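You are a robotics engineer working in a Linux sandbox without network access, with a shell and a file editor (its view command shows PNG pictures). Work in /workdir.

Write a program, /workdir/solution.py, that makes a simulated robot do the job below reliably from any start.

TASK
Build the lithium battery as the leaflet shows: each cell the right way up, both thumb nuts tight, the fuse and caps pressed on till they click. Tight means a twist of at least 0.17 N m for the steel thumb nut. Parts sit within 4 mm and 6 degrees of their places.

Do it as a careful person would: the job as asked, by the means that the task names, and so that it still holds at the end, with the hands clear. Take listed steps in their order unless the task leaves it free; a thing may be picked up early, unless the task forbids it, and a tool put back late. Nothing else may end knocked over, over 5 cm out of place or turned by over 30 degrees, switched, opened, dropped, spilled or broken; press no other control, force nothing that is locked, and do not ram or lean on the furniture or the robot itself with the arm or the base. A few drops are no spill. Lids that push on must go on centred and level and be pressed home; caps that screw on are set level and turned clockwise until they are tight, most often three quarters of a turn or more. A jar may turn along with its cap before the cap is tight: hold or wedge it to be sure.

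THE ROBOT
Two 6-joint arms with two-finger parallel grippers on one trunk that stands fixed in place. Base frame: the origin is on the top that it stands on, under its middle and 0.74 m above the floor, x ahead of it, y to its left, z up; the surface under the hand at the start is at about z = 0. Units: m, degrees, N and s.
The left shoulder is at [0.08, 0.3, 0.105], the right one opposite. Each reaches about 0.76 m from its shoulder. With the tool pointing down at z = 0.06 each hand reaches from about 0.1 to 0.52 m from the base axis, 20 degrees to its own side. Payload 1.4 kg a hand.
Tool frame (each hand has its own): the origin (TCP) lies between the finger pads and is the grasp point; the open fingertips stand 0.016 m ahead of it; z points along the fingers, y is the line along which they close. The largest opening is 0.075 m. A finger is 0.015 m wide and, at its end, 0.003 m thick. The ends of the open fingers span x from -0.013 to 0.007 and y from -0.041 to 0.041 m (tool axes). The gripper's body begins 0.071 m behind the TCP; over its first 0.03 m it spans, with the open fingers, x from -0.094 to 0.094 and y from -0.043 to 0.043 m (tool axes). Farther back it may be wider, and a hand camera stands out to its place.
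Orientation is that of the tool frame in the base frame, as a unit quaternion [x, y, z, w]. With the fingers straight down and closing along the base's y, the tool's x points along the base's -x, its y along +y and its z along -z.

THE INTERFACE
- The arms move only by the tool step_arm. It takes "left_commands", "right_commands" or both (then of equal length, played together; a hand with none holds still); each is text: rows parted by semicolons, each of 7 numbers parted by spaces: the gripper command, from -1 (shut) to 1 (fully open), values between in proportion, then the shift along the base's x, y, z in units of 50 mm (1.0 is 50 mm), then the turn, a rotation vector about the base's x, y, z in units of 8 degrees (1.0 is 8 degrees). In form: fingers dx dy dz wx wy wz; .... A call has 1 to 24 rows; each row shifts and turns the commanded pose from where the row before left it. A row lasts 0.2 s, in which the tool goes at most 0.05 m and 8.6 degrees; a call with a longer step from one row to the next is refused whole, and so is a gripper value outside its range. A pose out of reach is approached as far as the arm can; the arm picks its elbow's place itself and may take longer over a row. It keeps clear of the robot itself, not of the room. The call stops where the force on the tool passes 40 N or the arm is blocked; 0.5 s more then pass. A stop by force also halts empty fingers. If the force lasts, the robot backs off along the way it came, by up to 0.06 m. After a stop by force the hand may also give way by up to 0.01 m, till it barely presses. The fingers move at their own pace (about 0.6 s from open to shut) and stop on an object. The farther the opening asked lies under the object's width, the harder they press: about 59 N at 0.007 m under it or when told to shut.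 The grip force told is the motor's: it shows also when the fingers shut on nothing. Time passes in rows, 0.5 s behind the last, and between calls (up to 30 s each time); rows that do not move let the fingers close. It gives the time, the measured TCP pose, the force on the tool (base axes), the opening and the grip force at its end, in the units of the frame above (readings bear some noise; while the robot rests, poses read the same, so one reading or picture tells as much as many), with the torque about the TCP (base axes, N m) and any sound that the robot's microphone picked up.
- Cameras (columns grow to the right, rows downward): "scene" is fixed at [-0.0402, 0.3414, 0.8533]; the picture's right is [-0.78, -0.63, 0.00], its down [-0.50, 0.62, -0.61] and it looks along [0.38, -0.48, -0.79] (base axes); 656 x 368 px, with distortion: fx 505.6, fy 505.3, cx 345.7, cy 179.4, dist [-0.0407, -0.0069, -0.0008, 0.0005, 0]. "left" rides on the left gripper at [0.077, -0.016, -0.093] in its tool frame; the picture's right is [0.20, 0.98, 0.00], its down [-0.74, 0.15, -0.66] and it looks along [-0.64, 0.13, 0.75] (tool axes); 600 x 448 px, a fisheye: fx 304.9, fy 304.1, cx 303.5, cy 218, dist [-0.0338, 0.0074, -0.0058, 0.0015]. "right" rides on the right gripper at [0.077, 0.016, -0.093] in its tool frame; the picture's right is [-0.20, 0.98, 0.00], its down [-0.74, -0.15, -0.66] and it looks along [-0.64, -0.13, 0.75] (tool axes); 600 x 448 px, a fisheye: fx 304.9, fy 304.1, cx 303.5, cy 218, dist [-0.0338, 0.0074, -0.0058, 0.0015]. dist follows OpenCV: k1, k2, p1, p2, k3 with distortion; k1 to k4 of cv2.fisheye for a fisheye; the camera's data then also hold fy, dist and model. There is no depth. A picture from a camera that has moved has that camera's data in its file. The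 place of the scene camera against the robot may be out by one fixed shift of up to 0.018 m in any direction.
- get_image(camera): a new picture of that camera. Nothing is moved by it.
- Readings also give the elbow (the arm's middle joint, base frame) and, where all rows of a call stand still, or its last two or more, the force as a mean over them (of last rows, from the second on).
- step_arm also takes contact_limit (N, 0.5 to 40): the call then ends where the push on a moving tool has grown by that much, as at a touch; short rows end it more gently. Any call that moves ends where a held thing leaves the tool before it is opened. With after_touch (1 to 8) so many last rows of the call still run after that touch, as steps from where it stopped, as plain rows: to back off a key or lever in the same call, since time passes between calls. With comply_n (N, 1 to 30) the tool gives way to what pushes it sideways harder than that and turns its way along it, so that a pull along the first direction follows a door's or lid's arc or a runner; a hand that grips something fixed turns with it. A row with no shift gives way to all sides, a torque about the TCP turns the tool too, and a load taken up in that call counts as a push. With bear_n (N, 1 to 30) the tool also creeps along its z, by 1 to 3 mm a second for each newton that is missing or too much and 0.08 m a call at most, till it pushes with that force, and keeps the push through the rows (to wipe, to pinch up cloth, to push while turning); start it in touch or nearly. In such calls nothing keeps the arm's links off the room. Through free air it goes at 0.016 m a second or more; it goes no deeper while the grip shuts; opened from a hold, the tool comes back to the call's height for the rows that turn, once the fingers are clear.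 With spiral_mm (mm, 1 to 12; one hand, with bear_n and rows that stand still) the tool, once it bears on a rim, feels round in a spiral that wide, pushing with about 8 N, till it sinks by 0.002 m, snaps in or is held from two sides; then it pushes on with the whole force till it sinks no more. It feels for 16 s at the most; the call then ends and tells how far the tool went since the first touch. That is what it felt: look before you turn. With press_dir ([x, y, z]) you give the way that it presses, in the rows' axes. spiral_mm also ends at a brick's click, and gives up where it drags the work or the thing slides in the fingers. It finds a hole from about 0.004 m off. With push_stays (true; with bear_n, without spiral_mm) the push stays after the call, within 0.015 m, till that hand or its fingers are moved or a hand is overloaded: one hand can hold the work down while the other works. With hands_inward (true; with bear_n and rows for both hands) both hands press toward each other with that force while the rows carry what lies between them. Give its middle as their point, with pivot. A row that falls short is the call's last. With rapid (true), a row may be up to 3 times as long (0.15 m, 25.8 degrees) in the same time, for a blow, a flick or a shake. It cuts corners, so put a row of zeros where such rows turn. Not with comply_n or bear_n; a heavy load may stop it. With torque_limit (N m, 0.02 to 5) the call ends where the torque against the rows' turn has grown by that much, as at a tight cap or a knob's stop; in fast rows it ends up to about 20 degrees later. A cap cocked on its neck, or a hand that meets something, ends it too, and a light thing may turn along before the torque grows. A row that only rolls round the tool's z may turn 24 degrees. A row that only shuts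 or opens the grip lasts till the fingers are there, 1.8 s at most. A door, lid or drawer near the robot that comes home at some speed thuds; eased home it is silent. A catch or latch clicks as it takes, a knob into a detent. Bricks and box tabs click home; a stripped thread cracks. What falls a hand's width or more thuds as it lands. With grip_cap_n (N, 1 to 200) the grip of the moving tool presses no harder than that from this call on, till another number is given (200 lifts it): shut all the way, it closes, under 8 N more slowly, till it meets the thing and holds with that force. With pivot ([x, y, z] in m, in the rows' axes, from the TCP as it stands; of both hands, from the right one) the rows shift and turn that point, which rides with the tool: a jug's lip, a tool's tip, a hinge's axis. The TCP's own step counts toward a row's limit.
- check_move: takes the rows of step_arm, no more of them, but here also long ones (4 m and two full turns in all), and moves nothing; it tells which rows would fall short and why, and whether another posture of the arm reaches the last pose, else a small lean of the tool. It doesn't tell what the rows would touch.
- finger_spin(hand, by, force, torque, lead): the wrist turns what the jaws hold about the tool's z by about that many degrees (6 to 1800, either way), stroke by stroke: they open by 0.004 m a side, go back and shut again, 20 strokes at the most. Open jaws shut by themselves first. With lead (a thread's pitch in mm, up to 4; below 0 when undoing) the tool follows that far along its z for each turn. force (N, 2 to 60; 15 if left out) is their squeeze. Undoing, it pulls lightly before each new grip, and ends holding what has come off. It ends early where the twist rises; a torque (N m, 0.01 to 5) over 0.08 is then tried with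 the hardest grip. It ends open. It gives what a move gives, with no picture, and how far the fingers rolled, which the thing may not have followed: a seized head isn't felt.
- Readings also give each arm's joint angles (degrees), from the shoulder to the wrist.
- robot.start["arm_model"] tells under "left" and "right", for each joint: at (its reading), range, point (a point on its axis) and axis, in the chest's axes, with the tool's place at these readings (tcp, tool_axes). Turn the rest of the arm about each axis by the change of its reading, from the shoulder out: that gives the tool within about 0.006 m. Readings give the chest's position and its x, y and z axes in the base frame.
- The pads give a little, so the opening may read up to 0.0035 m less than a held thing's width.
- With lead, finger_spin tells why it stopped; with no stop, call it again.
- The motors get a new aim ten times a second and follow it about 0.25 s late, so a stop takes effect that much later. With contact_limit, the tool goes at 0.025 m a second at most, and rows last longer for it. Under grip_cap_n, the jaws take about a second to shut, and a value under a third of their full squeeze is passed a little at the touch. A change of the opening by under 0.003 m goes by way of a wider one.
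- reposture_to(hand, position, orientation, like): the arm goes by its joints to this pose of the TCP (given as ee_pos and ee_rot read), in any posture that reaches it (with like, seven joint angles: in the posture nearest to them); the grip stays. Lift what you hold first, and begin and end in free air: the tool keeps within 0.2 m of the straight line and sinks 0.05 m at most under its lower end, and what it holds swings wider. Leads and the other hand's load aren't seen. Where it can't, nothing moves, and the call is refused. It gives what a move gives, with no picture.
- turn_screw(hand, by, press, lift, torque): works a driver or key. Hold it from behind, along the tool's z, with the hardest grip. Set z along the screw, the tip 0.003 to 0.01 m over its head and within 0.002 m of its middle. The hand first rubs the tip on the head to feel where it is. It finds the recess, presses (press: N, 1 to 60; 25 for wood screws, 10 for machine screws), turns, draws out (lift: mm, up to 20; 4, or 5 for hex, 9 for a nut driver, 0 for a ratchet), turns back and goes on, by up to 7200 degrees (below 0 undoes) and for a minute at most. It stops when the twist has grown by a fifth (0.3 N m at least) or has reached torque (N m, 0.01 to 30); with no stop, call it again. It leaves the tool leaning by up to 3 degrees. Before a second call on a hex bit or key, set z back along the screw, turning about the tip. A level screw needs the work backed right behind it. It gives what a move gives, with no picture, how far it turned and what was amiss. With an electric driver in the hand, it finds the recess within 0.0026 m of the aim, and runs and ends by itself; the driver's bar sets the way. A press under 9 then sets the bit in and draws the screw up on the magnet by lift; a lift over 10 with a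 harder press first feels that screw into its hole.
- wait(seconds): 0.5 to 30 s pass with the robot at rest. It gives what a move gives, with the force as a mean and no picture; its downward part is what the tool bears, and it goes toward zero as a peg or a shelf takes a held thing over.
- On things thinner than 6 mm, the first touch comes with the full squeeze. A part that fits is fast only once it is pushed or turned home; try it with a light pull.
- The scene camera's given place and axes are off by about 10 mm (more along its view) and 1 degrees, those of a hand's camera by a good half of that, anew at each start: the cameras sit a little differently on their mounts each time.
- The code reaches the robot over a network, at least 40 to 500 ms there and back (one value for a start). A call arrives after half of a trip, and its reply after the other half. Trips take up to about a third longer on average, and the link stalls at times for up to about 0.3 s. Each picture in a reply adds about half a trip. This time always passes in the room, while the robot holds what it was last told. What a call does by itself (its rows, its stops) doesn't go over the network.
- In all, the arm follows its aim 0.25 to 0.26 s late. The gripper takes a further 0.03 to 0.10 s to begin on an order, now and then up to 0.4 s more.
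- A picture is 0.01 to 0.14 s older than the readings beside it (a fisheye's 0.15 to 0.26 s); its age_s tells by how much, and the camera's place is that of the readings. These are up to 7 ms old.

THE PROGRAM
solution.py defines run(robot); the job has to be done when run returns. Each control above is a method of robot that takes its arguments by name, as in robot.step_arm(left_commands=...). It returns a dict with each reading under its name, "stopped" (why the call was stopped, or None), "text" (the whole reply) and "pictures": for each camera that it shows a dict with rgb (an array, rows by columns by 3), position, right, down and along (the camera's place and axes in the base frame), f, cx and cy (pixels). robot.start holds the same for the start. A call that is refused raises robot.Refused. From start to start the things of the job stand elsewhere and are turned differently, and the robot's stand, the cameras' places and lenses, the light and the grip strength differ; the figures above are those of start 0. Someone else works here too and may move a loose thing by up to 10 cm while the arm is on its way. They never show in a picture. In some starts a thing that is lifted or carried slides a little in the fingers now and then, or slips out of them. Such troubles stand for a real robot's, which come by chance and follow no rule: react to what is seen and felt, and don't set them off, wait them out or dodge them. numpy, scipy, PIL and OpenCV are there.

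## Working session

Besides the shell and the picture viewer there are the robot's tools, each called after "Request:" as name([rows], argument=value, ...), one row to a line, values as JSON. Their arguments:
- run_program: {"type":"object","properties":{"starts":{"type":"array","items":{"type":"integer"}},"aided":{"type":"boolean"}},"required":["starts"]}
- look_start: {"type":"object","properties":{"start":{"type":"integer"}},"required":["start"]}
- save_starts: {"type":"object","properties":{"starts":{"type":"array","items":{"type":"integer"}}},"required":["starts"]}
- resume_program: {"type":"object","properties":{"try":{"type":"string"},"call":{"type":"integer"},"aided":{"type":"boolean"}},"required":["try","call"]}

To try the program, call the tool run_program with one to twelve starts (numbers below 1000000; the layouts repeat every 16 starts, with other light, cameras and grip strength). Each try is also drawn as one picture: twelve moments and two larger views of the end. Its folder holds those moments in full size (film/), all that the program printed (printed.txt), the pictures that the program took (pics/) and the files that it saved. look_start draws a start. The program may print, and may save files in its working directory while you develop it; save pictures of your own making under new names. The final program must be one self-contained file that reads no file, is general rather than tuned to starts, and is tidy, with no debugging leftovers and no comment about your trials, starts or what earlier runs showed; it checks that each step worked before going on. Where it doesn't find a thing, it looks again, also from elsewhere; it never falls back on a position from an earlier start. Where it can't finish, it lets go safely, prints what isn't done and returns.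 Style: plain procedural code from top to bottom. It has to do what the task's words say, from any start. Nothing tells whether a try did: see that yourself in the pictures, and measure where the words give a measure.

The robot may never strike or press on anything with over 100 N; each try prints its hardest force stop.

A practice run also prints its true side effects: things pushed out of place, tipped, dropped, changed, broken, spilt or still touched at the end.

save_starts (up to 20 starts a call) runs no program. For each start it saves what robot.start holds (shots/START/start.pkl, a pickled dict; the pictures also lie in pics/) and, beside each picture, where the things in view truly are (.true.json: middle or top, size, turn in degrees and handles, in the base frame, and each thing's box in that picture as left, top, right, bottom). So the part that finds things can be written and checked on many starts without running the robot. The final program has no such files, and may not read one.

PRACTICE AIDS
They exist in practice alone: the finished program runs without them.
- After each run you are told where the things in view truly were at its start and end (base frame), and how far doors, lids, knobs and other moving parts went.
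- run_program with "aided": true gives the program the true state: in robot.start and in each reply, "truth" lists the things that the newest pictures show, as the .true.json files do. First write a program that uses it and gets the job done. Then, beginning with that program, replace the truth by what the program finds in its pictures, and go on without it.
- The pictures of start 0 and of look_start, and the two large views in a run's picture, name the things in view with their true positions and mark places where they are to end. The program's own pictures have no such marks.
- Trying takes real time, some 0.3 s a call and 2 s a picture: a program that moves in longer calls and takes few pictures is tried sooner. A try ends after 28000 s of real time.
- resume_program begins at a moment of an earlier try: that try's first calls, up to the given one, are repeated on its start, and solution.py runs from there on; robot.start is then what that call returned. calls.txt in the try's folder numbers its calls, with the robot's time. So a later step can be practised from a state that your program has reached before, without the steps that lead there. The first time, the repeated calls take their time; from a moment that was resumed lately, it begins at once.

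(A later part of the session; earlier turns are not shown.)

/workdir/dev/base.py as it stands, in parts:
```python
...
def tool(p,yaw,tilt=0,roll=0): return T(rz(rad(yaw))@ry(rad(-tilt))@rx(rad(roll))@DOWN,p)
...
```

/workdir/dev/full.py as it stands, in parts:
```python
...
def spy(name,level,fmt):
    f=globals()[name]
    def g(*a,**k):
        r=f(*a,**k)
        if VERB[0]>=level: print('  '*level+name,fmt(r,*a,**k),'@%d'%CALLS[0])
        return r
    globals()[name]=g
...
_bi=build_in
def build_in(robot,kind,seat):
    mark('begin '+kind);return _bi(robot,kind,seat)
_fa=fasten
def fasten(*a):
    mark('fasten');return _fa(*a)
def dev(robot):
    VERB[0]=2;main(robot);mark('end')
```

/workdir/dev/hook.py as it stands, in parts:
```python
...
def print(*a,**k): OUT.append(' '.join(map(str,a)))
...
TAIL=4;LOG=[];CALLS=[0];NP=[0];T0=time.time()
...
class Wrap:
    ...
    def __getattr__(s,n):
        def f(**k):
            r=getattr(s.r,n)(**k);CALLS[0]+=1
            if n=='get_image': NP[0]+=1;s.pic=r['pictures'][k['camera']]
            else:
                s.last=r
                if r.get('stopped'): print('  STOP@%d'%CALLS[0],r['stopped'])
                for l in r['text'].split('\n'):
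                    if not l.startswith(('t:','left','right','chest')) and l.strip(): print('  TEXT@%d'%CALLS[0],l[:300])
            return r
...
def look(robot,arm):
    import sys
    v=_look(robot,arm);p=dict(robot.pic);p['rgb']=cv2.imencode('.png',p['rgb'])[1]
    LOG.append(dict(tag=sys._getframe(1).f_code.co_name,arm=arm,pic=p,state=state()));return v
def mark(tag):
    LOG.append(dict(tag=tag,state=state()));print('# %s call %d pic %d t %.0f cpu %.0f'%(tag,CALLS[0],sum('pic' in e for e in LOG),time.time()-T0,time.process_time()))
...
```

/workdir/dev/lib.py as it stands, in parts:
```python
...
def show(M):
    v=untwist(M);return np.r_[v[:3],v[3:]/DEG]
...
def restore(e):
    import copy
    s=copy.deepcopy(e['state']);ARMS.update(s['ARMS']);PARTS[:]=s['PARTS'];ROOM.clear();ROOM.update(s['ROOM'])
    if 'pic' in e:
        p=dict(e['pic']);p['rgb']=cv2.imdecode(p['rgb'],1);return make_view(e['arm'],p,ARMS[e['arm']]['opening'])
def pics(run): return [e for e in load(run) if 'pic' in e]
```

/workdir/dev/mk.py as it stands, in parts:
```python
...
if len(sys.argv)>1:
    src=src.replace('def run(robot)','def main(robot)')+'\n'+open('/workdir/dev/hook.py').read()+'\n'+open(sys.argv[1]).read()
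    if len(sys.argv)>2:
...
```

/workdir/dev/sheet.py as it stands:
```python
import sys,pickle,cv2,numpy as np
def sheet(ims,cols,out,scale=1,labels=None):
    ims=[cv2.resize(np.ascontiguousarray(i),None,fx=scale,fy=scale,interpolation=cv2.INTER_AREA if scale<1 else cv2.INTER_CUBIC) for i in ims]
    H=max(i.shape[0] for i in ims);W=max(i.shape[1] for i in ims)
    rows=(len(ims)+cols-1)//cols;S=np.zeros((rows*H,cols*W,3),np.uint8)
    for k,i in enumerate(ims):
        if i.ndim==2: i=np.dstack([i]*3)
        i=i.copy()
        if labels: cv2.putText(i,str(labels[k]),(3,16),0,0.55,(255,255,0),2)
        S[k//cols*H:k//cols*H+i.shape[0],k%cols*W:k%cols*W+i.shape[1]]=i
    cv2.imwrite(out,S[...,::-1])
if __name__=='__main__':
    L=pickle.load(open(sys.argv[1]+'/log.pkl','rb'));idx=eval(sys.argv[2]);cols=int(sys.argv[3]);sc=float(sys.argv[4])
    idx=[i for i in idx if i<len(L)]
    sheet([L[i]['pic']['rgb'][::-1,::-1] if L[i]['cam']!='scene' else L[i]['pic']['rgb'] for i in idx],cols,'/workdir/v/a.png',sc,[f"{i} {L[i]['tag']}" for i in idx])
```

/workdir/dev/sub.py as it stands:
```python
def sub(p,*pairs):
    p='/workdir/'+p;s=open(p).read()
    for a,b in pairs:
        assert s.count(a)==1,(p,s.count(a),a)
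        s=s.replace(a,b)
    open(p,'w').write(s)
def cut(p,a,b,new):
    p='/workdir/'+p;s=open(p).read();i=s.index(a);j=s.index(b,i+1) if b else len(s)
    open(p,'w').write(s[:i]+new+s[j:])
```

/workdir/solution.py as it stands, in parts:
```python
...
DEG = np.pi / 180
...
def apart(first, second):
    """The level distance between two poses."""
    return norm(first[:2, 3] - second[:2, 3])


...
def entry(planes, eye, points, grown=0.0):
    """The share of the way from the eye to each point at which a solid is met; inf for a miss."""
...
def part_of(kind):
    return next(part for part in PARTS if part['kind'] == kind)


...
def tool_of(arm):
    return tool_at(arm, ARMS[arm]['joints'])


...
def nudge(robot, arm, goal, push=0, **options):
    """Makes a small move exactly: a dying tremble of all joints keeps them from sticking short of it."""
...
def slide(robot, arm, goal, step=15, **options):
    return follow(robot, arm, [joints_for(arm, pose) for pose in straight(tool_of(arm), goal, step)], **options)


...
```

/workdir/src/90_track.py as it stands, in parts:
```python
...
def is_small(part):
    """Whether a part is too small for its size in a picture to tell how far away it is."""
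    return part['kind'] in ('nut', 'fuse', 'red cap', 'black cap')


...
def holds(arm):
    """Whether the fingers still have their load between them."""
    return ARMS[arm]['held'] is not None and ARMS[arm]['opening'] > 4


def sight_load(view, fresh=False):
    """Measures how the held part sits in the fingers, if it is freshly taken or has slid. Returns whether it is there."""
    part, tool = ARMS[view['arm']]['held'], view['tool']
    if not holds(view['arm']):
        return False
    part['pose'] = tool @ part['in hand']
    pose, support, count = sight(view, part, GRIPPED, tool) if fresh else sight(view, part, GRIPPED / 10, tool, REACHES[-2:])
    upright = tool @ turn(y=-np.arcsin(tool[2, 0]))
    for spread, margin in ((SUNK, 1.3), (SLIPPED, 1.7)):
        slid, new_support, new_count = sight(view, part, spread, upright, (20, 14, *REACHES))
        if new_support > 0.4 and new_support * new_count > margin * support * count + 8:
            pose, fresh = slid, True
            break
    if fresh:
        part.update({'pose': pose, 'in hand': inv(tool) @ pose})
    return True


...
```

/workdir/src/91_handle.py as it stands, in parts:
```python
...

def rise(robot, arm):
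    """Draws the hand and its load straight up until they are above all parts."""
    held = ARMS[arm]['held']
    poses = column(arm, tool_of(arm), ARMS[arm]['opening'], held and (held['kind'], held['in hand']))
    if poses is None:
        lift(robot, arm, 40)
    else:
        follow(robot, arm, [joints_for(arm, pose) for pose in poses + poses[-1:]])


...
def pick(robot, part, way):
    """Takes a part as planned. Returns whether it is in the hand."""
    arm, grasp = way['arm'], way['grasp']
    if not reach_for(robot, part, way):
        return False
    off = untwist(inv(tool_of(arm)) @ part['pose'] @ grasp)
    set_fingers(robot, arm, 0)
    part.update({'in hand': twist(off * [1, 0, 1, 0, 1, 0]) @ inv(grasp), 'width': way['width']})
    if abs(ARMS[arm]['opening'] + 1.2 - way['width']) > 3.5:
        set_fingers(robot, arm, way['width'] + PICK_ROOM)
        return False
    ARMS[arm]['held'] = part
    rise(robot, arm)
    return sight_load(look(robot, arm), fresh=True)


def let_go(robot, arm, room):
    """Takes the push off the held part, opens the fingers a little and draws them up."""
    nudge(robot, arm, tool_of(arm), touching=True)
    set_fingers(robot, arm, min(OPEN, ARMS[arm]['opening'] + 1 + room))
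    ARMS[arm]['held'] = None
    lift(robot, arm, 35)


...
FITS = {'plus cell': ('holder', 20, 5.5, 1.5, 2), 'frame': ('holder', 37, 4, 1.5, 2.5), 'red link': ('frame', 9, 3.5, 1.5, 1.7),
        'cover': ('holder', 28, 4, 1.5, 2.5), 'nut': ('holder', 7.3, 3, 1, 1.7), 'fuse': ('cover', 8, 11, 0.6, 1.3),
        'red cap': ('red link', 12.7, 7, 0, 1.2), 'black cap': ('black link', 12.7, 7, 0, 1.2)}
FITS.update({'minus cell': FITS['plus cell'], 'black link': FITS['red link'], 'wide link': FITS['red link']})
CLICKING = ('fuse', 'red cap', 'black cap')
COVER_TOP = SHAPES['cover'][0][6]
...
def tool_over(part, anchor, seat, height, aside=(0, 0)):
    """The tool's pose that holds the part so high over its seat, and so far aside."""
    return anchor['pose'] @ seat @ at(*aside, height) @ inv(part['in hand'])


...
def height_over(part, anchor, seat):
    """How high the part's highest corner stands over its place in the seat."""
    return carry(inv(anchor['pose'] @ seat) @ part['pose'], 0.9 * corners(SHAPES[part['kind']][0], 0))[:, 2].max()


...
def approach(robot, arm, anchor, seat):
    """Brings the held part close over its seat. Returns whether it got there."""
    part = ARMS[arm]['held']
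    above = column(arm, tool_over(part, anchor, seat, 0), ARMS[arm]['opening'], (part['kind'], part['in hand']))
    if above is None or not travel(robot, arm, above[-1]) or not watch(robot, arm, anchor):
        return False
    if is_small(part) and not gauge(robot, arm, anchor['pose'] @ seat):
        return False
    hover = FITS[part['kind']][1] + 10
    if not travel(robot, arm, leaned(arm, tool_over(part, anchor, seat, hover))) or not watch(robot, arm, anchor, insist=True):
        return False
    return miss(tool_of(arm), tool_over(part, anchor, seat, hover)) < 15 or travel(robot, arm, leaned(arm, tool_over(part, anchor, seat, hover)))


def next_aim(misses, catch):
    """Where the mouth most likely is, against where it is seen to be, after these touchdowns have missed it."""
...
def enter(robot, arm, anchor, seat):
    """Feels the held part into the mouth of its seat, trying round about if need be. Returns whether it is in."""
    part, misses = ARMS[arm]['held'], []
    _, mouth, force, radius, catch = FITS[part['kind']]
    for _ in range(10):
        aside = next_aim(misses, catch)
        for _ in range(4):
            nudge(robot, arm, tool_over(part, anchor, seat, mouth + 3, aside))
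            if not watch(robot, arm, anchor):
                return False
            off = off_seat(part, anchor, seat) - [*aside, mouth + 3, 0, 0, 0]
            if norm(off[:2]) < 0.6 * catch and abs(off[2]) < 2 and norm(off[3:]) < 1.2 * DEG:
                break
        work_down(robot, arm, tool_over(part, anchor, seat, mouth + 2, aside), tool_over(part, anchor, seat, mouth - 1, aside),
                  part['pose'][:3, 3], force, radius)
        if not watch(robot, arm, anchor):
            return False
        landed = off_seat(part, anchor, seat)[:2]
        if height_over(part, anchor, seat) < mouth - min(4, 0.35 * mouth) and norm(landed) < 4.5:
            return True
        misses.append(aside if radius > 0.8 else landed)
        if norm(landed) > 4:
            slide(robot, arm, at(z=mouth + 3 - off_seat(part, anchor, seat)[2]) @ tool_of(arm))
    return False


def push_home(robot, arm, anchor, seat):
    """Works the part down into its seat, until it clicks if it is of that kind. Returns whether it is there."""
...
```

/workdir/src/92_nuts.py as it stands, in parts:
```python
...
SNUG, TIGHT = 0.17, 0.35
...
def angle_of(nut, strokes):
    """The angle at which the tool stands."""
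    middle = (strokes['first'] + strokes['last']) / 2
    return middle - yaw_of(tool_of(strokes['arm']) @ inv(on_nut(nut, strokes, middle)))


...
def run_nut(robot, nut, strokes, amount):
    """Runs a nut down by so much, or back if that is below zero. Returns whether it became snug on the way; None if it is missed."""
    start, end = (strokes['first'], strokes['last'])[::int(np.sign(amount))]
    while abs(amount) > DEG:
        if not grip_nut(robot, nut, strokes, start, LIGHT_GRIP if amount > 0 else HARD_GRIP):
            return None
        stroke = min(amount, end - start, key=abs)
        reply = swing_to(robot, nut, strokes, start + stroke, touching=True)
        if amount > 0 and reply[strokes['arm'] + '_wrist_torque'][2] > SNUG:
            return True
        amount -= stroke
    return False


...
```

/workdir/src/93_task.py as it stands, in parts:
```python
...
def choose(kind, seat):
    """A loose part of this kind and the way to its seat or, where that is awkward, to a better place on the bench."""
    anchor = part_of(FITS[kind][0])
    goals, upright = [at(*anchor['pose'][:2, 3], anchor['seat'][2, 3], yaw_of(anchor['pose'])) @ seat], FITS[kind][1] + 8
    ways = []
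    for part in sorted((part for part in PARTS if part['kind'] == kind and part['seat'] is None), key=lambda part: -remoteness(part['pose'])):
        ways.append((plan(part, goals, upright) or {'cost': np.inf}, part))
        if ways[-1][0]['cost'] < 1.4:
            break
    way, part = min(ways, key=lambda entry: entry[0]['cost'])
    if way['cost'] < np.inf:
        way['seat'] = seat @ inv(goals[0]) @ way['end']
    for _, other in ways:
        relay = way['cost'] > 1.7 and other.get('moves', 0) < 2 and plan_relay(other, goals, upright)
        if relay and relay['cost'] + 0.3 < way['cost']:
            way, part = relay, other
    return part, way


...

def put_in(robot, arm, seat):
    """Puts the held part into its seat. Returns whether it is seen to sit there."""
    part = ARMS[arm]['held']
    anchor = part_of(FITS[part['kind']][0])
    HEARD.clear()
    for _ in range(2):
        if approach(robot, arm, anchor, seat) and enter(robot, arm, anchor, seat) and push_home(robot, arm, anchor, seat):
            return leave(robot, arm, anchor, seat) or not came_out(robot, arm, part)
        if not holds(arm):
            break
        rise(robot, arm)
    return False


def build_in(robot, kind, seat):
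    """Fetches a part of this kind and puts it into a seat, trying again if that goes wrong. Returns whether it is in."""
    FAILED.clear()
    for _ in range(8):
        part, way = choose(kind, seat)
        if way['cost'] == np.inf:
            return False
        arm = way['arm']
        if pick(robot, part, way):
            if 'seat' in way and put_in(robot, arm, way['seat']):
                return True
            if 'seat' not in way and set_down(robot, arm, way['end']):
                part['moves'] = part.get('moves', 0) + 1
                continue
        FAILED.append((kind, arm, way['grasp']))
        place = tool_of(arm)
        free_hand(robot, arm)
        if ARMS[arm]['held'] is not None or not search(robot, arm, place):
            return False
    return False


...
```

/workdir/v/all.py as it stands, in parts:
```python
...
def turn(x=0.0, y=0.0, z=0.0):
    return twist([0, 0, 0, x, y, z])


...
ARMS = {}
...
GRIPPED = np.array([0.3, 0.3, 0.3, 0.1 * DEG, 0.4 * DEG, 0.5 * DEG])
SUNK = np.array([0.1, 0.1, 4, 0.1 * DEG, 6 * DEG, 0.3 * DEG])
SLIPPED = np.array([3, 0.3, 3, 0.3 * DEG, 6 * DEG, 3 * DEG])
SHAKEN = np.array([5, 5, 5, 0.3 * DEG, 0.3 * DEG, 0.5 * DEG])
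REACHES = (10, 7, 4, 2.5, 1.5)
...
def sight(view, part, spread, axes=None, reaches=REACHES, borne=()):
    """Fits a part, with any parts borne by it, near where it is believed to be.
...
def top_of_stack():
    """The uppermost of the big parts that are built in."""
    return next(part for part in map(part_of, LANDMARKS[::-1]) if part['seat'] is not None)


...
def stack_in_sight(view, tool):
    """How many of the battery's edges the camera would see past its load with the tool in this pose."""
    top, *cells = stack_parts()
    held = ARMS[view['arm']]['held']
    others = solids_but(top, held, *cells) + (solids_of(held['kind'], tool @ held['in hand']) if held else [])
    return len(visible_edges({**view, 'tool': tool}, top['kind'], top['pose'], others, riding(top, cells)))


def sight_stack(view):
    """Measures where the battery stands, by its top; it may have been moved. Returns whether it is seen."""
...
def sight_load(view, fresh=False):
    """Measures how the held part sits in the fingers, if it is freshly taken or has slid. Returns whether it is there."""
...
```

View /workdir/v/a.png

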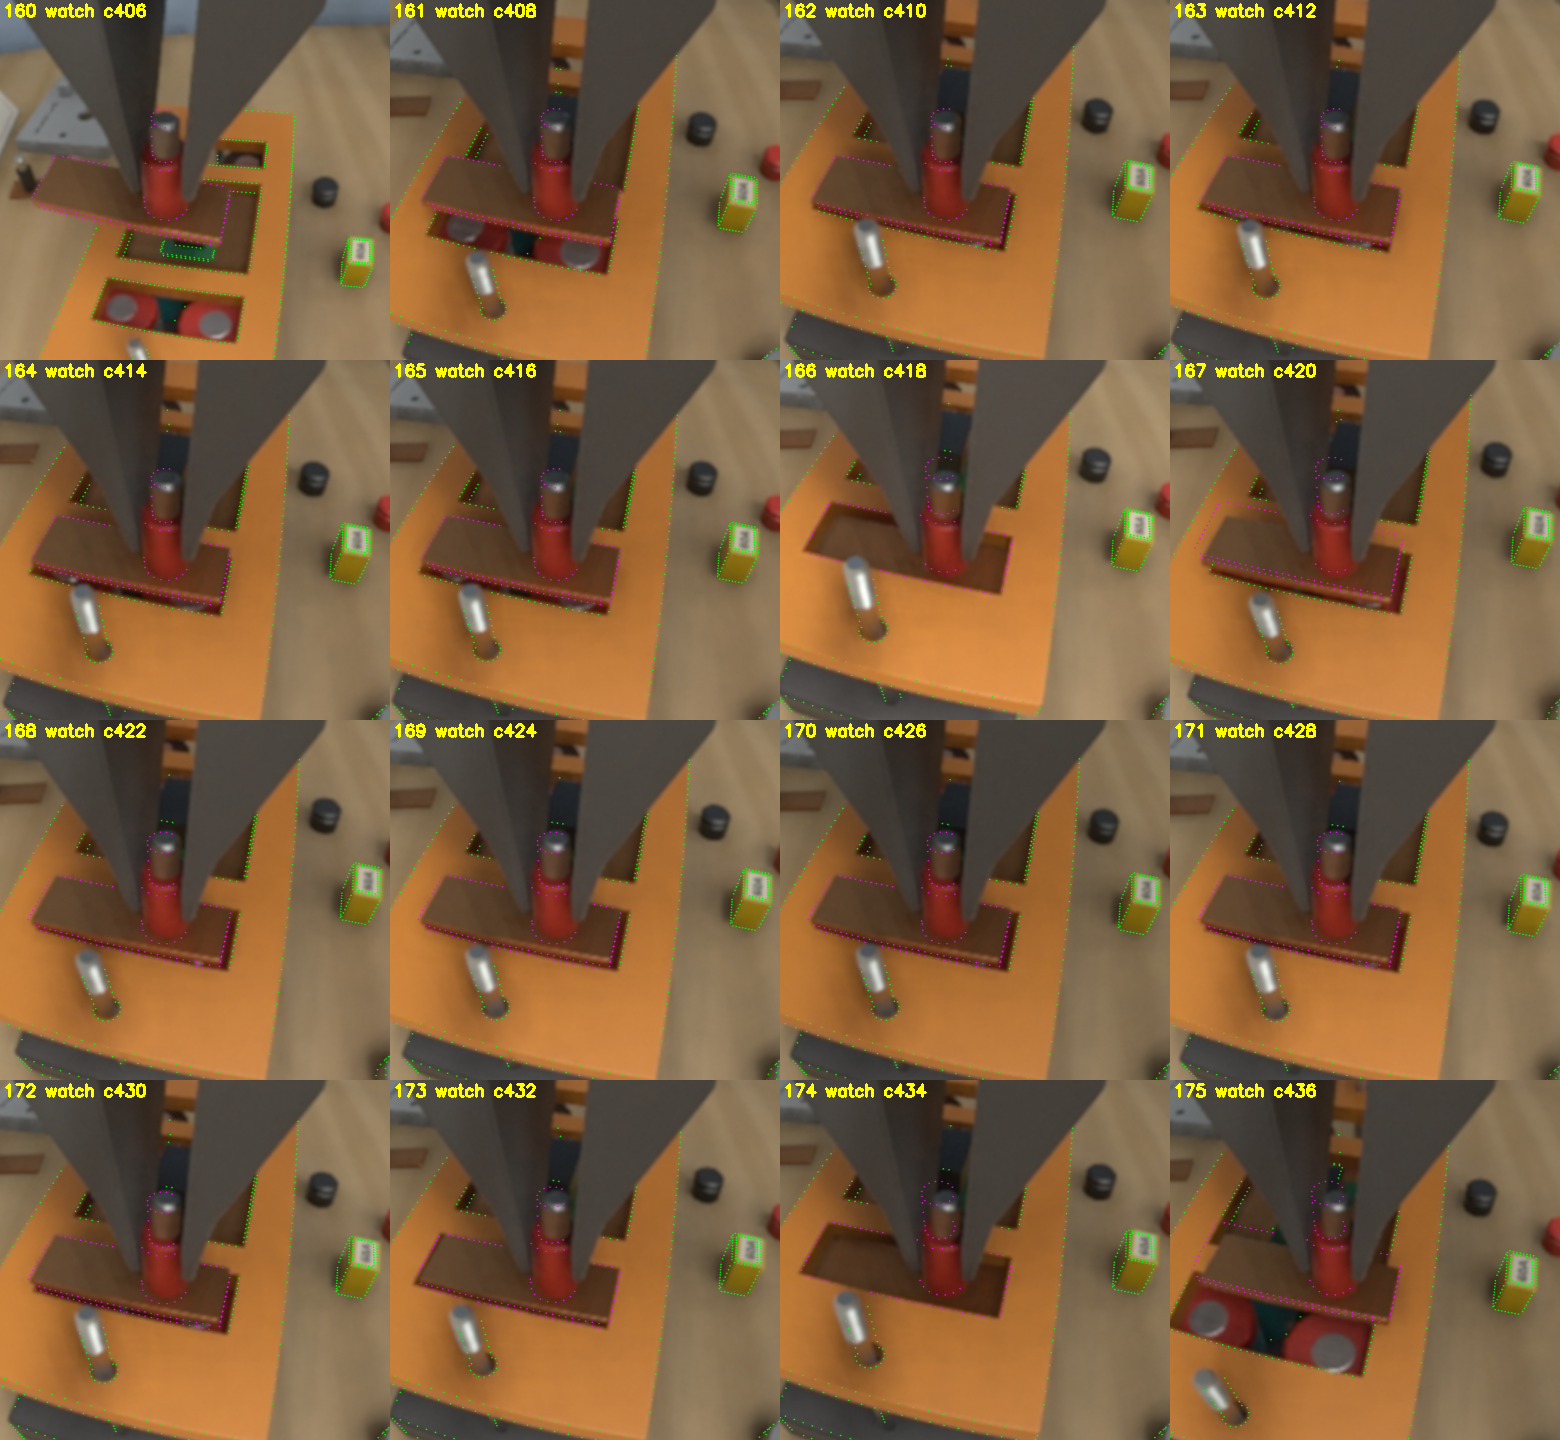

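```bash
cd /workdir && export OMP_NUM_THREADS=1 && cat > dev/sl.py <<'EOF'
exec(open('/workdir/dev/lib.py').read())
for run in sys.argv[1:]:
  for k,e in enumerate(pics(run)):
    a=e['arm'];h=e['state']['ARMS'][a]['held']
    if h is None or e['state']['ARMS'][a]['opening']<4 or e['tag']=='pick': continue
    v=restore(e);part=ARMS[a]['held'];tool=v['tool'];part['pose']=tool@part['in hand']
    _,s,n=sight(v,part,GRIPPED/10,tool,REACHES[-2:]);up=tool@turn(y=-np.arcsin(tool[2,0]));o=''
    for spread,m in((SUNK,1.3),(SLIPPED,1.7)):
        p,s2,n2=sight(v,part,spread,up,(20,14,*REACHES))
        if s2>0.4 and s2*n2>m*s*n+8:
            print(run[-2:],k,e['tag'],part['kind'],'z%.0f'%part['pose'][2,3],'old %.2f %d new %.2f %d'%(s,n,s2,n2),m,show(inv(up)@p@inv(part['pose'])@up).round(1),flush=True);break
EOF
(python3 dev/sl.py 038_start48 038_start58 > v/s1.txt &  python3 dev/sl.py 038_start52 038_start53 > v/s2.txt; wait); cat v/s1.txt v/s2.txt | cut -c1-140
```

```text
48 55 watch plus cell z15 old 0.45 63 new 0.73 64 1.3 [-0.   0.  -0.9 -0.   1.2 -0. ]
48 153 watch red link z78 old 0.40 51 new 0.50 77 1.3 [-0.   0.  -4.1 -0.   6.2  0.2]
48 160 watch red link z150 old 0.23 140 new 0.55 140 1.3 [-0.   0.   2.1 -0.  -3.7  0.1]
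48 208 watch cover z100 old 0.60 259 new 0.82 258 1.3 [ 0.1 -0.   0.1  0.  -1.2  0.3]
48 211 watch cover z141 old 0.59 258 new 0.81 260 1.3 [ 0.1 -0.1  0.1  0.  -1.3  0.1]
48 236 set_down cover z29 old 0.55 260 new 0.78 260 1.3 [ 0.   0.   0.4 -0.1 -1.1 -0.1]
48 249 watch cover z99 old 0.52 263 new 0.78 263 1.3 [ 0.1  0.1 -0.5 -0.  -1.   0.5]
48 252 watch cover z145 old 0.57 263 new 0.78 264 1.3 [ 0.1  0.  -0.2  0.  -1.2  0.1]
48 261 set_down cover z32 old 0.52 264 new 0.78 264 1.3 [ 0.1  0.   0.2 -0.  -1.3 -0.1]
48 283 watch cover z100 old 0.47 271 new 0.76 271 1.3 [-0.1 -0.  -0.3 -0.   0.9  0.1]
48 298 watch cover z100 old 0.41 276 new 0.75 276 1.3 [ 0.   0.1 -0.4 -0.1  0.7  0.1]
48 300 watch cover z100 old 0.47 275 new 0.75 276 1.3 [-0.1  0.  -0.1 -0.1  0.7  0.1]
48 308 watch cover z100 old 0.44 276 new 0.74 279 1.3 [-0.1 -0.  -0.1 -0.1  0.9  0. ]
48 334 watch cover z100 old 0.58 259 new 0.81 259 1.3 [ 0.1  0.  -0.3  0.  -0.7  0.5]
48 345 set_down cover z33 old 0.57 259 new 0.80 260 1.3 [ 0.1 -0.   0.1 -0.  -1.3  0.1]
58 43 watch minus cell z42 old 0.44 82 new 0.77 82 1.3 [ 0.   0.   0.4  0.  -1.3  0. ]
58 195 watch red link z82 old 0.33 87 new 0.61 123 1.7 [ 6.  -0.3 -4.   0.  -4.1  0.7]
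58 196 watch red link z92 old 0.26 153 new 0.44 149 1.3 [ 0.   0.1  0.5 -0.1 -7.   0.3]
58 197 watch red link z90 old 0.35 145 new 0.50 152 1.3 [-0.  -0.   1.1  0.   7.9 -0.2]
58 198 watch red link z80 old 0.32 92 new 0.46 104 1.3 [ 0.  -0.1 -3.8 -0.  -6.2  0.1]
58 199 watch red link z83 old 0.36 71 new 0.57 114 1.7 [ 3.2  0.3 -2.5 -0.1 -1.4 -0.3]
58 202 watch red link z87 old 0.24 125 new 0.51 123 1.7 [-0.1 -0.6 -0.3 -0.1 -0.  -2.4]
58 208 watch red link z89 old 0.21 150 new 0.50 123 1.7 [-1.6  0.1  2.8  0.1  2.5  0. ]
58 211 watch red link z93 old 0.31 146 new 0.44 152 1.3 [ 0.  -0.   0.5  0.   5.8 -0.1]
58 212 watch red link z92 old 0.36 152 new 0.72 147 1.7 [-3.5  0.5  3.8 -0.1  0.4  1.2]
58 223 watch red link z88 old 0.33 149 new 0.50 150 1.3 [ 0.  -0.1 -0.4  0.   2.9 -0. ]
58 236 watch black link z80 old 0.34 60 new 0.53 72 1.3 [-0.   0.  -0.5 -0.   0.8  0.1]
52 48 watch plus cell z142 old 0.26 93 new 0.59 95 1.3 [ 0.   0.   2.6 -0.1  0.8  0. ]
52 71 watch plus cell z141 old 0.34 98 new 0.68 99 1.3 [ 0.  -0.   0.4  0.   0.7  0. ]
52 130 watch frame z149 old 0.10 404 new 0.43 406 1.3 [-0.1 -0.3  8.3  0.2 -0.1  0.6]
52 131 watch frame z125 old 0.41 408 new 0.79 405 1.7 [ 0.4  1.  -1.9  1.9 -0.6  0.3]
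52 154 watch wide link z75 old 0.40 132 new 0.65 132 1.3 [ 0.   0.1  0.1 -0.   4.   0. ]
52 166 watch red link z78 old 0.28 56 new 0.62 97 1.7 [ 4.5 -0.1 -7.4 -0.1 -4.7  0.5]
52 168 watch red link z92 old 0.21 139 new 0.47 145 1.3 [ 0.  -0.   5.6 -0.   2.4  0.1]
52 173 watch red link z84 old 0.28 134 new 0.51 145 1.3 [ 0.   0.1 -1.6 -0.1  1.6 -0. ]
52 174 watch red link z80 old 0.15 62 new 0.64 109 1.7 [ 3.  -0.  -5.2 -0.1 -6.   0. ]
52 182 watch red link z91 old 0.23 144 new 0.40 151 1.3 [ 0.   0.1  6.6 -0.   8.7 -0.1]
52 184 watch red link z83 old 0.13 122 new 0.45 141 1.7 [ 0.6 -1.6 -2.   0.4 -3.3  1. ]
52 187 watch red link z85 old 0.27 140 new 0.47 143 1.3 [-0.  -0.2 -0.4  0.1 -6.5  0.3]
52 188 watch red link z86 old 0.24 150 new 0.48 150 1.3 [ 0.  -0.1  0.5  0.   2.4 -0.1]
52 189 watch red link z86 old 0.33 150 new 0.49 150 1.3 [ 0.  -0.1 -0.2  0.  -2.   0.1]
52 191 watch red link z77 old 0.22 63 new 0.62 105 1.3 [-0.   0.1 -5.9  0.  -8.3 -0.6]
52 192 watch red link z83 old 0.25 144 new 0.55 147 1.7 [ 0.9 -0.2  0.1  0.2  1.   2.5]
52 202 watch red link z85 old 0.28 107 new 0.55 111 1.3 [ 0.   0.1 -0.6 -0.  -1.8 -0.2]
52 207 watch red link z87 old 0.31 109 new 0.57 111 1.3 [-0.   0.  -0.4 -0.  -1.   0.1]
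52 214 set_down red link z11 old 0.22 145 new 0.42 147 1.3 [-0.   0.   2.1 -0.   3.1  0.2]
53 82 watch plus cell z140 old 0.45 96 new 0.69 96 1.3 [-0.  -0.  -1.   0.   0.3  0. ]
53 98 watch minus cell z26 old 0.22 103 new 0.54 89 1.7 [-1.4 -0.3  0.5 -0.3  1.   1. ]
53 145 watch wide link z85 old 0.54 170 new 0.65 216 1.3 [-0.  -0.  -0.3  0.   0.9  0.1]
53 157 watch red link z75 old 0.34 41 new 0.53 52 1.3 [-0.   0.  -1.2 -0.   2.1  0.1]
53 164 watch black link z141 old 0.41 131 new 0.62 128 1.3 [-0.  -0.1 -3.5  0.1  0.2 -0.4]
53 170 watch black link z78 old 0.33 83 new 0.64 119 1.7 [ 3.   0.5 -7.5 -0.2  0.2 -0.3]
53 172 watch black link z86 old 0.28 129 new 0.62 123 1.3 [-0.  -0.  -1.8 -0.  -4.3  0.1]
53 175 watch black link z84 old 0.22 98 new 0.58 139 1.7 [ 1.4 -1.2 -4.7  0.2 -4.   0.5]
53 180 watch black link z87 old 0.20 139 new 0.49 159 1.3 [-0.1 -0.  -0.4  0.  -5.4  0.4]
53 181 watch black link z88 old 0.37 163 new 0.61 165 1.3 [ 0.  -0.   1.  -0.  -2.4  0.3]
53 185 watch black link z85 old 0.19 164 new 0.55 160 1.3 [-0.  -0.  -1.5  0.  -3.6 -0.4]
53 186 watch black link z88 old 0.21 167 new 0.51 176 1.3 [-0.1  0.  -8.2 -0.  -4.5 -0. ]
53 187 watch black link z95 old 0.22 177 new 0.50 167 1.3 [-0.2  0.1  3.1 -0.   3.4  0.2]
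53 188 watch black link z90 old 0.19 167 new 0.48 166 1.3 [-0.2  0.1 -0.4  0.   0.5  0.5]
53 189 watch black link z89 old 0.29 166 new 0.48 167 1.3 [-0.2  0.1 -0.9 -0.   0.1  0.4]
53 199 watch black link z93 old 0.31 166 new 0.52 168 1.3 [-0.2  0.1 -0.4 -0.   0.4  0.3]
53 217 watch black link z105 old 0.29 168 new 0.53 156 1.3 [-0.1  0.1 17.4  0.   0.4  0.1]
53 223 watch black link z78 old 0.21 89 new 0.48 72 1.3 [ 0.1 -0.1  2.2 -0.   2.2 -0.2]
53 426 set_down cover z30 old 0.58 261 new 0.82 259 1.3 [ 0.1  0.1 -0.3 -0.1 -0.4  0.4]
53 515 watch cover z99 old 0.44 251 new 0.61 250 1.3 [-0.1  0.  -0.8 -0.  -0.3  0.1]
53 533 watch cover z98 old 0.50 253 new 0.71 252 1.3 [ 0.1 -0.  -0.8  0.  -1.2 -0. ]
53 550 watch cover z100 old 0.50 256 new 0.72 256 1.3 [ 0.1 -0.   0.1  0.  -1.5 -0. ]
53 551 watch cover z100 old 0.50 257 new 0.73 254 1.3 [ 0.2  0.   0.1  0.  -1.5 -0. ]
```

```bash
cd /workdir && export OMP_NUM_THREADS=1 && sed -n '62,74p' runs/038_start58/calls.txt | cut -c1-220; CROP=50,550,0,400 python3 dev/vw.py 038_start58 "[24,25,26,27,28,29,30,38,103,104,105,106]" 4 0.26
```

```text
62 157.5 s get_image
63 161.6 s step_arm
64 162.0 s get_image
65 164.5 s step_arm
66 166.2 s step_arm
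67 168.8 s step_arm
68 169.2 s get_image
69 171.6 s step_arm
70 173.3 s step_arm
71 174.7 s step_arm
72 176.0 s step_arm
73 176.4 s get_image
74 182.6 s step_arm
```

View /workdir/v/a.png

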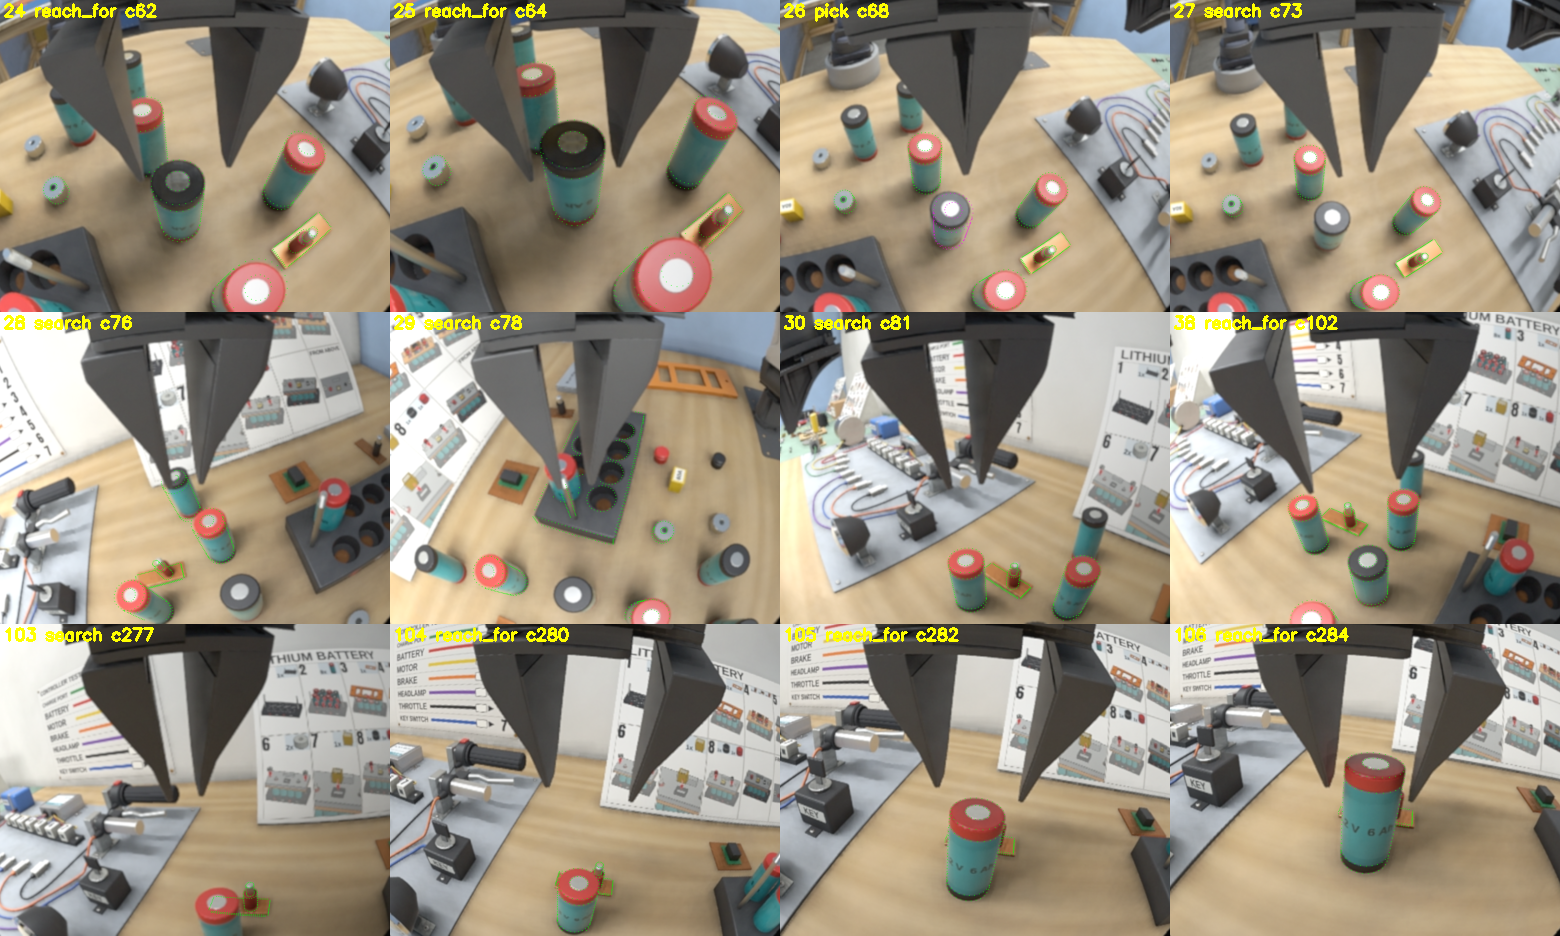

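```bash
cd /workdir && export OMP_NUM_THREADS=1 && cat > /tmp/a.py <<'EOF'
exec(open('/workdir/dev/lib.py').read())
P=pics('038_start52')
for k in range(208,245):
    e=P[k]
    if e['tag']!='watch': continue
    v=restore(e);a=e['arm'];ok=sight_load(v);n=stack_in_sight(v,v['tool']);top=top_of_stack();b=top['pose']
    r=sight(v,top,SHAKEN,v['tool'],(20,14,*REACHES))
    print(k,e['state']['calls'],a,ok,n,sight_stack(v),'s%.2f n%d'%r[1:],show(b),show(inv(b)@r[0]),ARMS[a]['held']['pose'][:3,3])
EOF
python3 /tmp/a.py; CROP=100,500,20,380 python3 dev/vw.py 038_start52 "[211,212,213,220,221,222]" 3 0.4
```

```text
208 504 left True 160 True s0.74 n161 [ 365.24  -47.13   77.38   -0.92    0.88 -104.1 ] [-0.24 -0.72 -0.14 -0.05  0.03  0.03] [377.16   7.74  86.99]
209 506 left True 164 True s0.75 n156 [ 364.6   -46.72   77.26   -0.92    0.94 -104.08] [ 0.25  0.39  0.17 -0.01 -0.   -0.01] [377.47   7.41  87.1 ]
210 508 left True 162 True s0.74 n161 [ 364.92  -47.06   77.42   -0.94    0.95 -104.08] [-0.43 -0.44 -0.29 -0.01  0.04 -0.  ] [377.15   7.93  86.93]
211 510 left True 162 True s0.76 n157 [ 364.59  -46.54   77.13   -0.91    0.99 -104.09] [ 0.09  0.33  0.19 -0.03  0.01  0.02] [377.43   7.74  87.01]
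212 513 left True 374 False s0.32 n386 [ 364.9   -46.71   77.32   -0.92    1.02 -104.07] [-3.69  0.06  2.4   0.11  0.1  -0.98] [384.38   5.88 162.95]
220 540 right True 215 False s0.28 n205 [ 364.9   -46.71   77.32   -0.92    1.02 -104.07] [-9.11  0.53 -7.52  0.1   0.14  0.46] [382.18   9.41 155.98]
221 543 right True 228 False s0.23 n219 [ 364.9   -46.71   77.32   -0.92    1.02 -104.07] [-12.2    0.17  -7.36   0.09   0.15   0.59] [378.66   6.6  146.02]
229 571 right True 216 False s0.24 n214 [ 364.9   -46.71   77.32   -0.92    1.02 -104.07] [ 0.11  0.84 -0.22  0.12  0.04  0.72] [377.54   5.57 156.24]
230 574 right True 220 False s0.26 n213 [ 364.9   -46.71   77.32   -0.92    1.02 -104.07] [-2.75 -1.57 -5.91 -0.13  0.03 -0.26] [378.93   5.57 148.46]
238 604 left True 368 False s0.36 n365 [ 364.9   -46.71   77.32   -0.92    1.02 -104.07] [-1.61 -0.82  0.12 -0.26  0.    0.32] [382.62   2.88 153.94]
239 607 left True 365 False s0.35 n366 [ 364.9   -46.71   77.32   -0.92    1.02 -104.07] [-0.55 -1.51  0.32 -0.26  0.04  0.22] [381.15   1.84 153.2 ]
```

View /workdir/v/a.png

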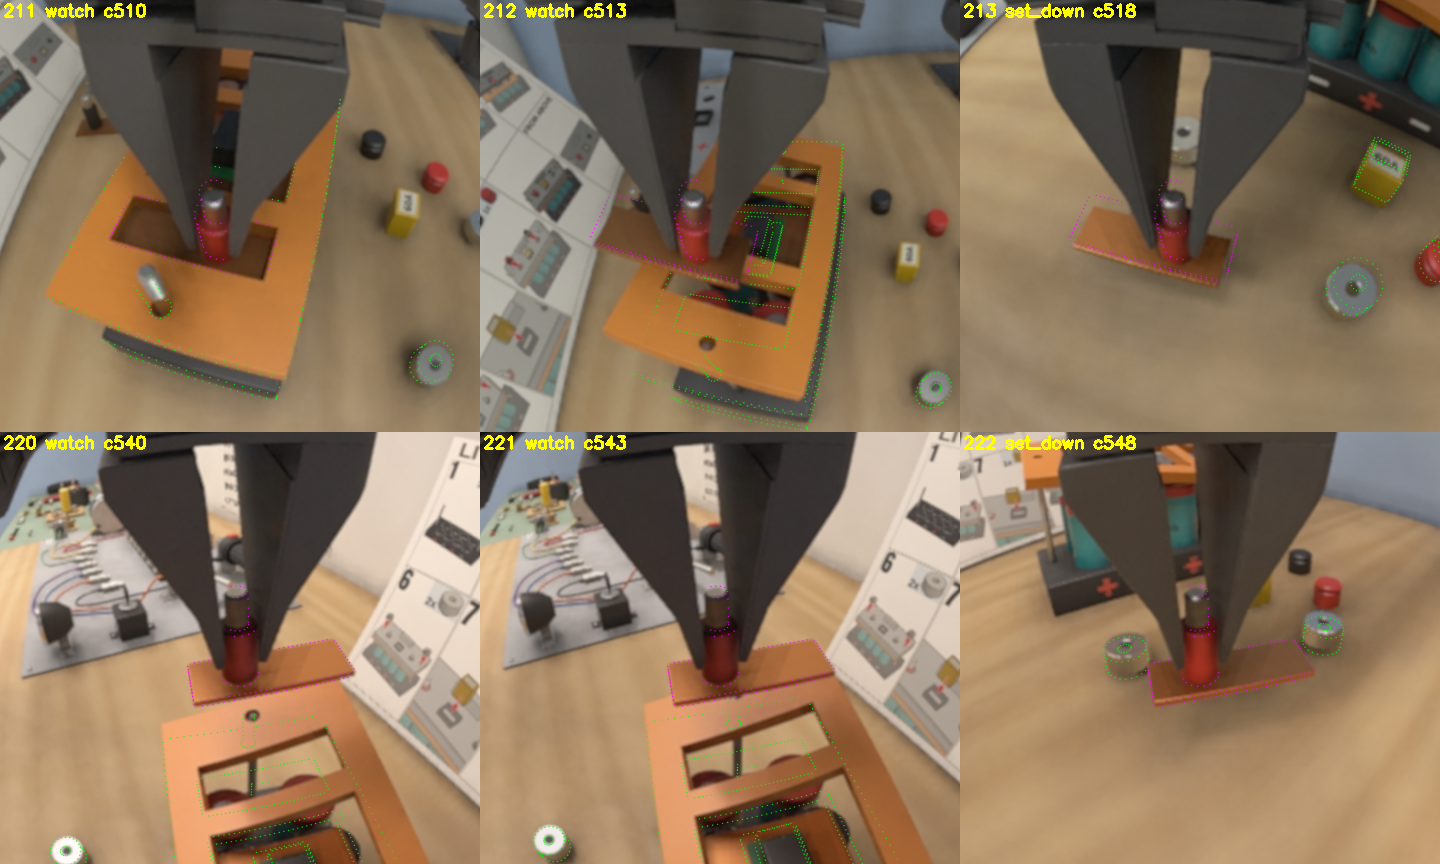

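```bash
cd /workdir && cat > /tmp/ed.py <<'EOF'
exec(open('/workdir/dev/sub.py').read())
sub('src/90_track.py',('''    part['pose'] = tool @ part['in hand']
    pose, support, count = sight(view, part, GRIPPED, tool)''','''    part['pose'] = tool @ part['in hand']
    if at_window(part):
        return True
    pose, support, count = sight(view, part, GRIPPED, tool)'''),
('''def sight_load(view, fresh=False):''','''def at_window(part):
    """Whether a part is a link so close to its window that the rim could be taken for its plate."""
    frame = part_of('frame')['pose']
    return 'link' in part['kind'] and apart(part['pose'], frame) < 70 and 70 < part['pose'][2, 3] < frame[2, 3] + 16


def sight_load(view, fresh=False):'''))
sub('src/91_handle.py',
('''    ARMS[arm]['held'] = part
    rise(robot, arm)
    return sight_load(look(robot, arm), fresh=True)
''','''    ARMS[arm]['held'] = part
    rise(robot, arm)
    if not holds(arm):
        ARMS[arm]['held'] = None
        return False
    return sight_load(look(robot, arm), fresh=True)
'''),
("'cover': ('holder', 28, 4, 1.5, 2.5)","'cover': ('holder', 15, 4, 1.5, 2.5)"),
('''CLICKING = (''','''# How high over its seat a part is clear of the battery; the hollow cover comes down over the rods before it meets them.
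CLEAR = {kind: entry[1] for kind, entry in FITS.items()} | {'cover': 28}
CLICKING = ('''),
('''    hover = FITS[part['kind']][1] + 10
''','''    hover = CLEAR[part['kind']] + 10
'''),
('''        aside = next_aim(misses, catch)
''','''        aside = next_aim(misses, catch)
        if not misses:
            slide(robot, arm, tool_over(part, anchor, seat, mouth + 5), 7)
'''),
("height_over(part, anchor, seat) < mouth - min(4, 0.35 * mouth) and norm(landed) < 4.5:","height_over(part, anchor, seat) < mouth - 2.5 and norm(landed) < (4.5 if is_small(part) else 8):"),
)
sub('src/92_nuts.py',("if amount > 0 and reply[strokes['arm'] + '_wrist_torque'][2] > SNUG:","if amount > 0 and (reply['stopped'] or reply[strokes['arm'] + '_wrist_torque'][2] > SNUG):"))
sub('src/93_task.py',("@ seat], FITS[kind][1] + 8","@ seat], CLEAR[kind] + 8"),
('''def put_in(robot, arm, seat):
    """Puts the held part into its seat. Returns whether it is seen to sit there."""
''','''def put_in(robot, arm, seat, turned):
    """Puts the held part into its seat, turned as the hand can do it. Returns whether it is seen to sit there."""
'''),
('''        if approach(robot, arm, anchor, seat) and enter(robot, arm, anchor, seat) and push_home(robot, arm, anchor, seat):
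''','''        if all(step(robot, arm, anchor, turned) for step in (approach, enter, push_home)):
'''),
('''            break
        rise(robot, arm)
''','''            break
        nudge(robot, arm, tool_of(arm), touching=True)
        rise(robot, arm)
'''),
("put_in(robot, arm, way['seat'])","put_in(robot, arm, seat, way['seat'])"))
sub('dev/full.py',('''    mark('begin '+kind);return _bi(robot,kind,seat)''','''    mark('begin '+kind);LIMIT[0]=CALLS[0]+220;return _bi(robot,kind,seat)'''),
("    mark('fasten');return","    mark('fasten');LIMIT[0]=CALLS[0]+500;return"),
('''def dev(robot):''','''spy('swing_to',2,lambda r,robot,n,s,a,*x,**k:'%.0f->%.0f T%.2f'%(a/DEG,angle_of(n,s)/DEG,r[s['arm']+'_wrist_torque'][2]) if k else '-')
_nu=nudge;_wa=watch
def watch(robot,arm,anchor,insist=False):
    r=_wa(robot,arm,anchor,insist);p=ARMS[arm]['held']
    if not r: print('    watch False holds',holds(arm),'@%d'%CALLS[0])
    elif SEAT: print('      off',show(inv(anchor['pose']@SEAT[0])@p['pose']),'F',np.array(robot.last[arm+'_contact_force']),'@%d'%CALLS[0])
    return r
SEAT=[];_pi=put_in
def put_in(robot,arm,seat,turned):
    SEAT[:]=[turned];mark('put '+ARMS[arm]['held']['kind']);return _pi(robot,arm,seat,turned)
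_sl=sight_load
def sight_load(view,fresh=False):
    p=ARMS[view['arm']]['held'];b=p['in hand'];r=_sl(view,fresh)
    if not fresh and p['in hand'] is not b: print('    SLID',show(inv(b)@p['in hand']),'z%.0f'%p['pose'][2,3],'@%d'%CALLS[0])
    return r
def dev(robot):'''))
sub('dev/hook.py',("TAIL=4;","LIMIT=[1e9];TAIL=4;"),("            r=getattr(s.r,n)(**k);CALLS[0]+=1\n","            assert CALLS[0]<LIMIT[0],'dev limit'\n            r=getattr(s.r,n)(**k);CALLS[0]+=1\n"),
("if not l.startswith(('t:','left','right','chest'))","if not l.startswith(('t:','left','right','chest','stop'))"))
EOF
python3 /tmp/ed.py && python3 dev/mk.py dev/full.py && python3 -c "import ast;ast.parse(open('solution.py').read())"
df -h /workdir | tail -1; du -sh runs
```

```text
/dev/vda        252G  3.2G   79G   4% /
1.7G	runs
```

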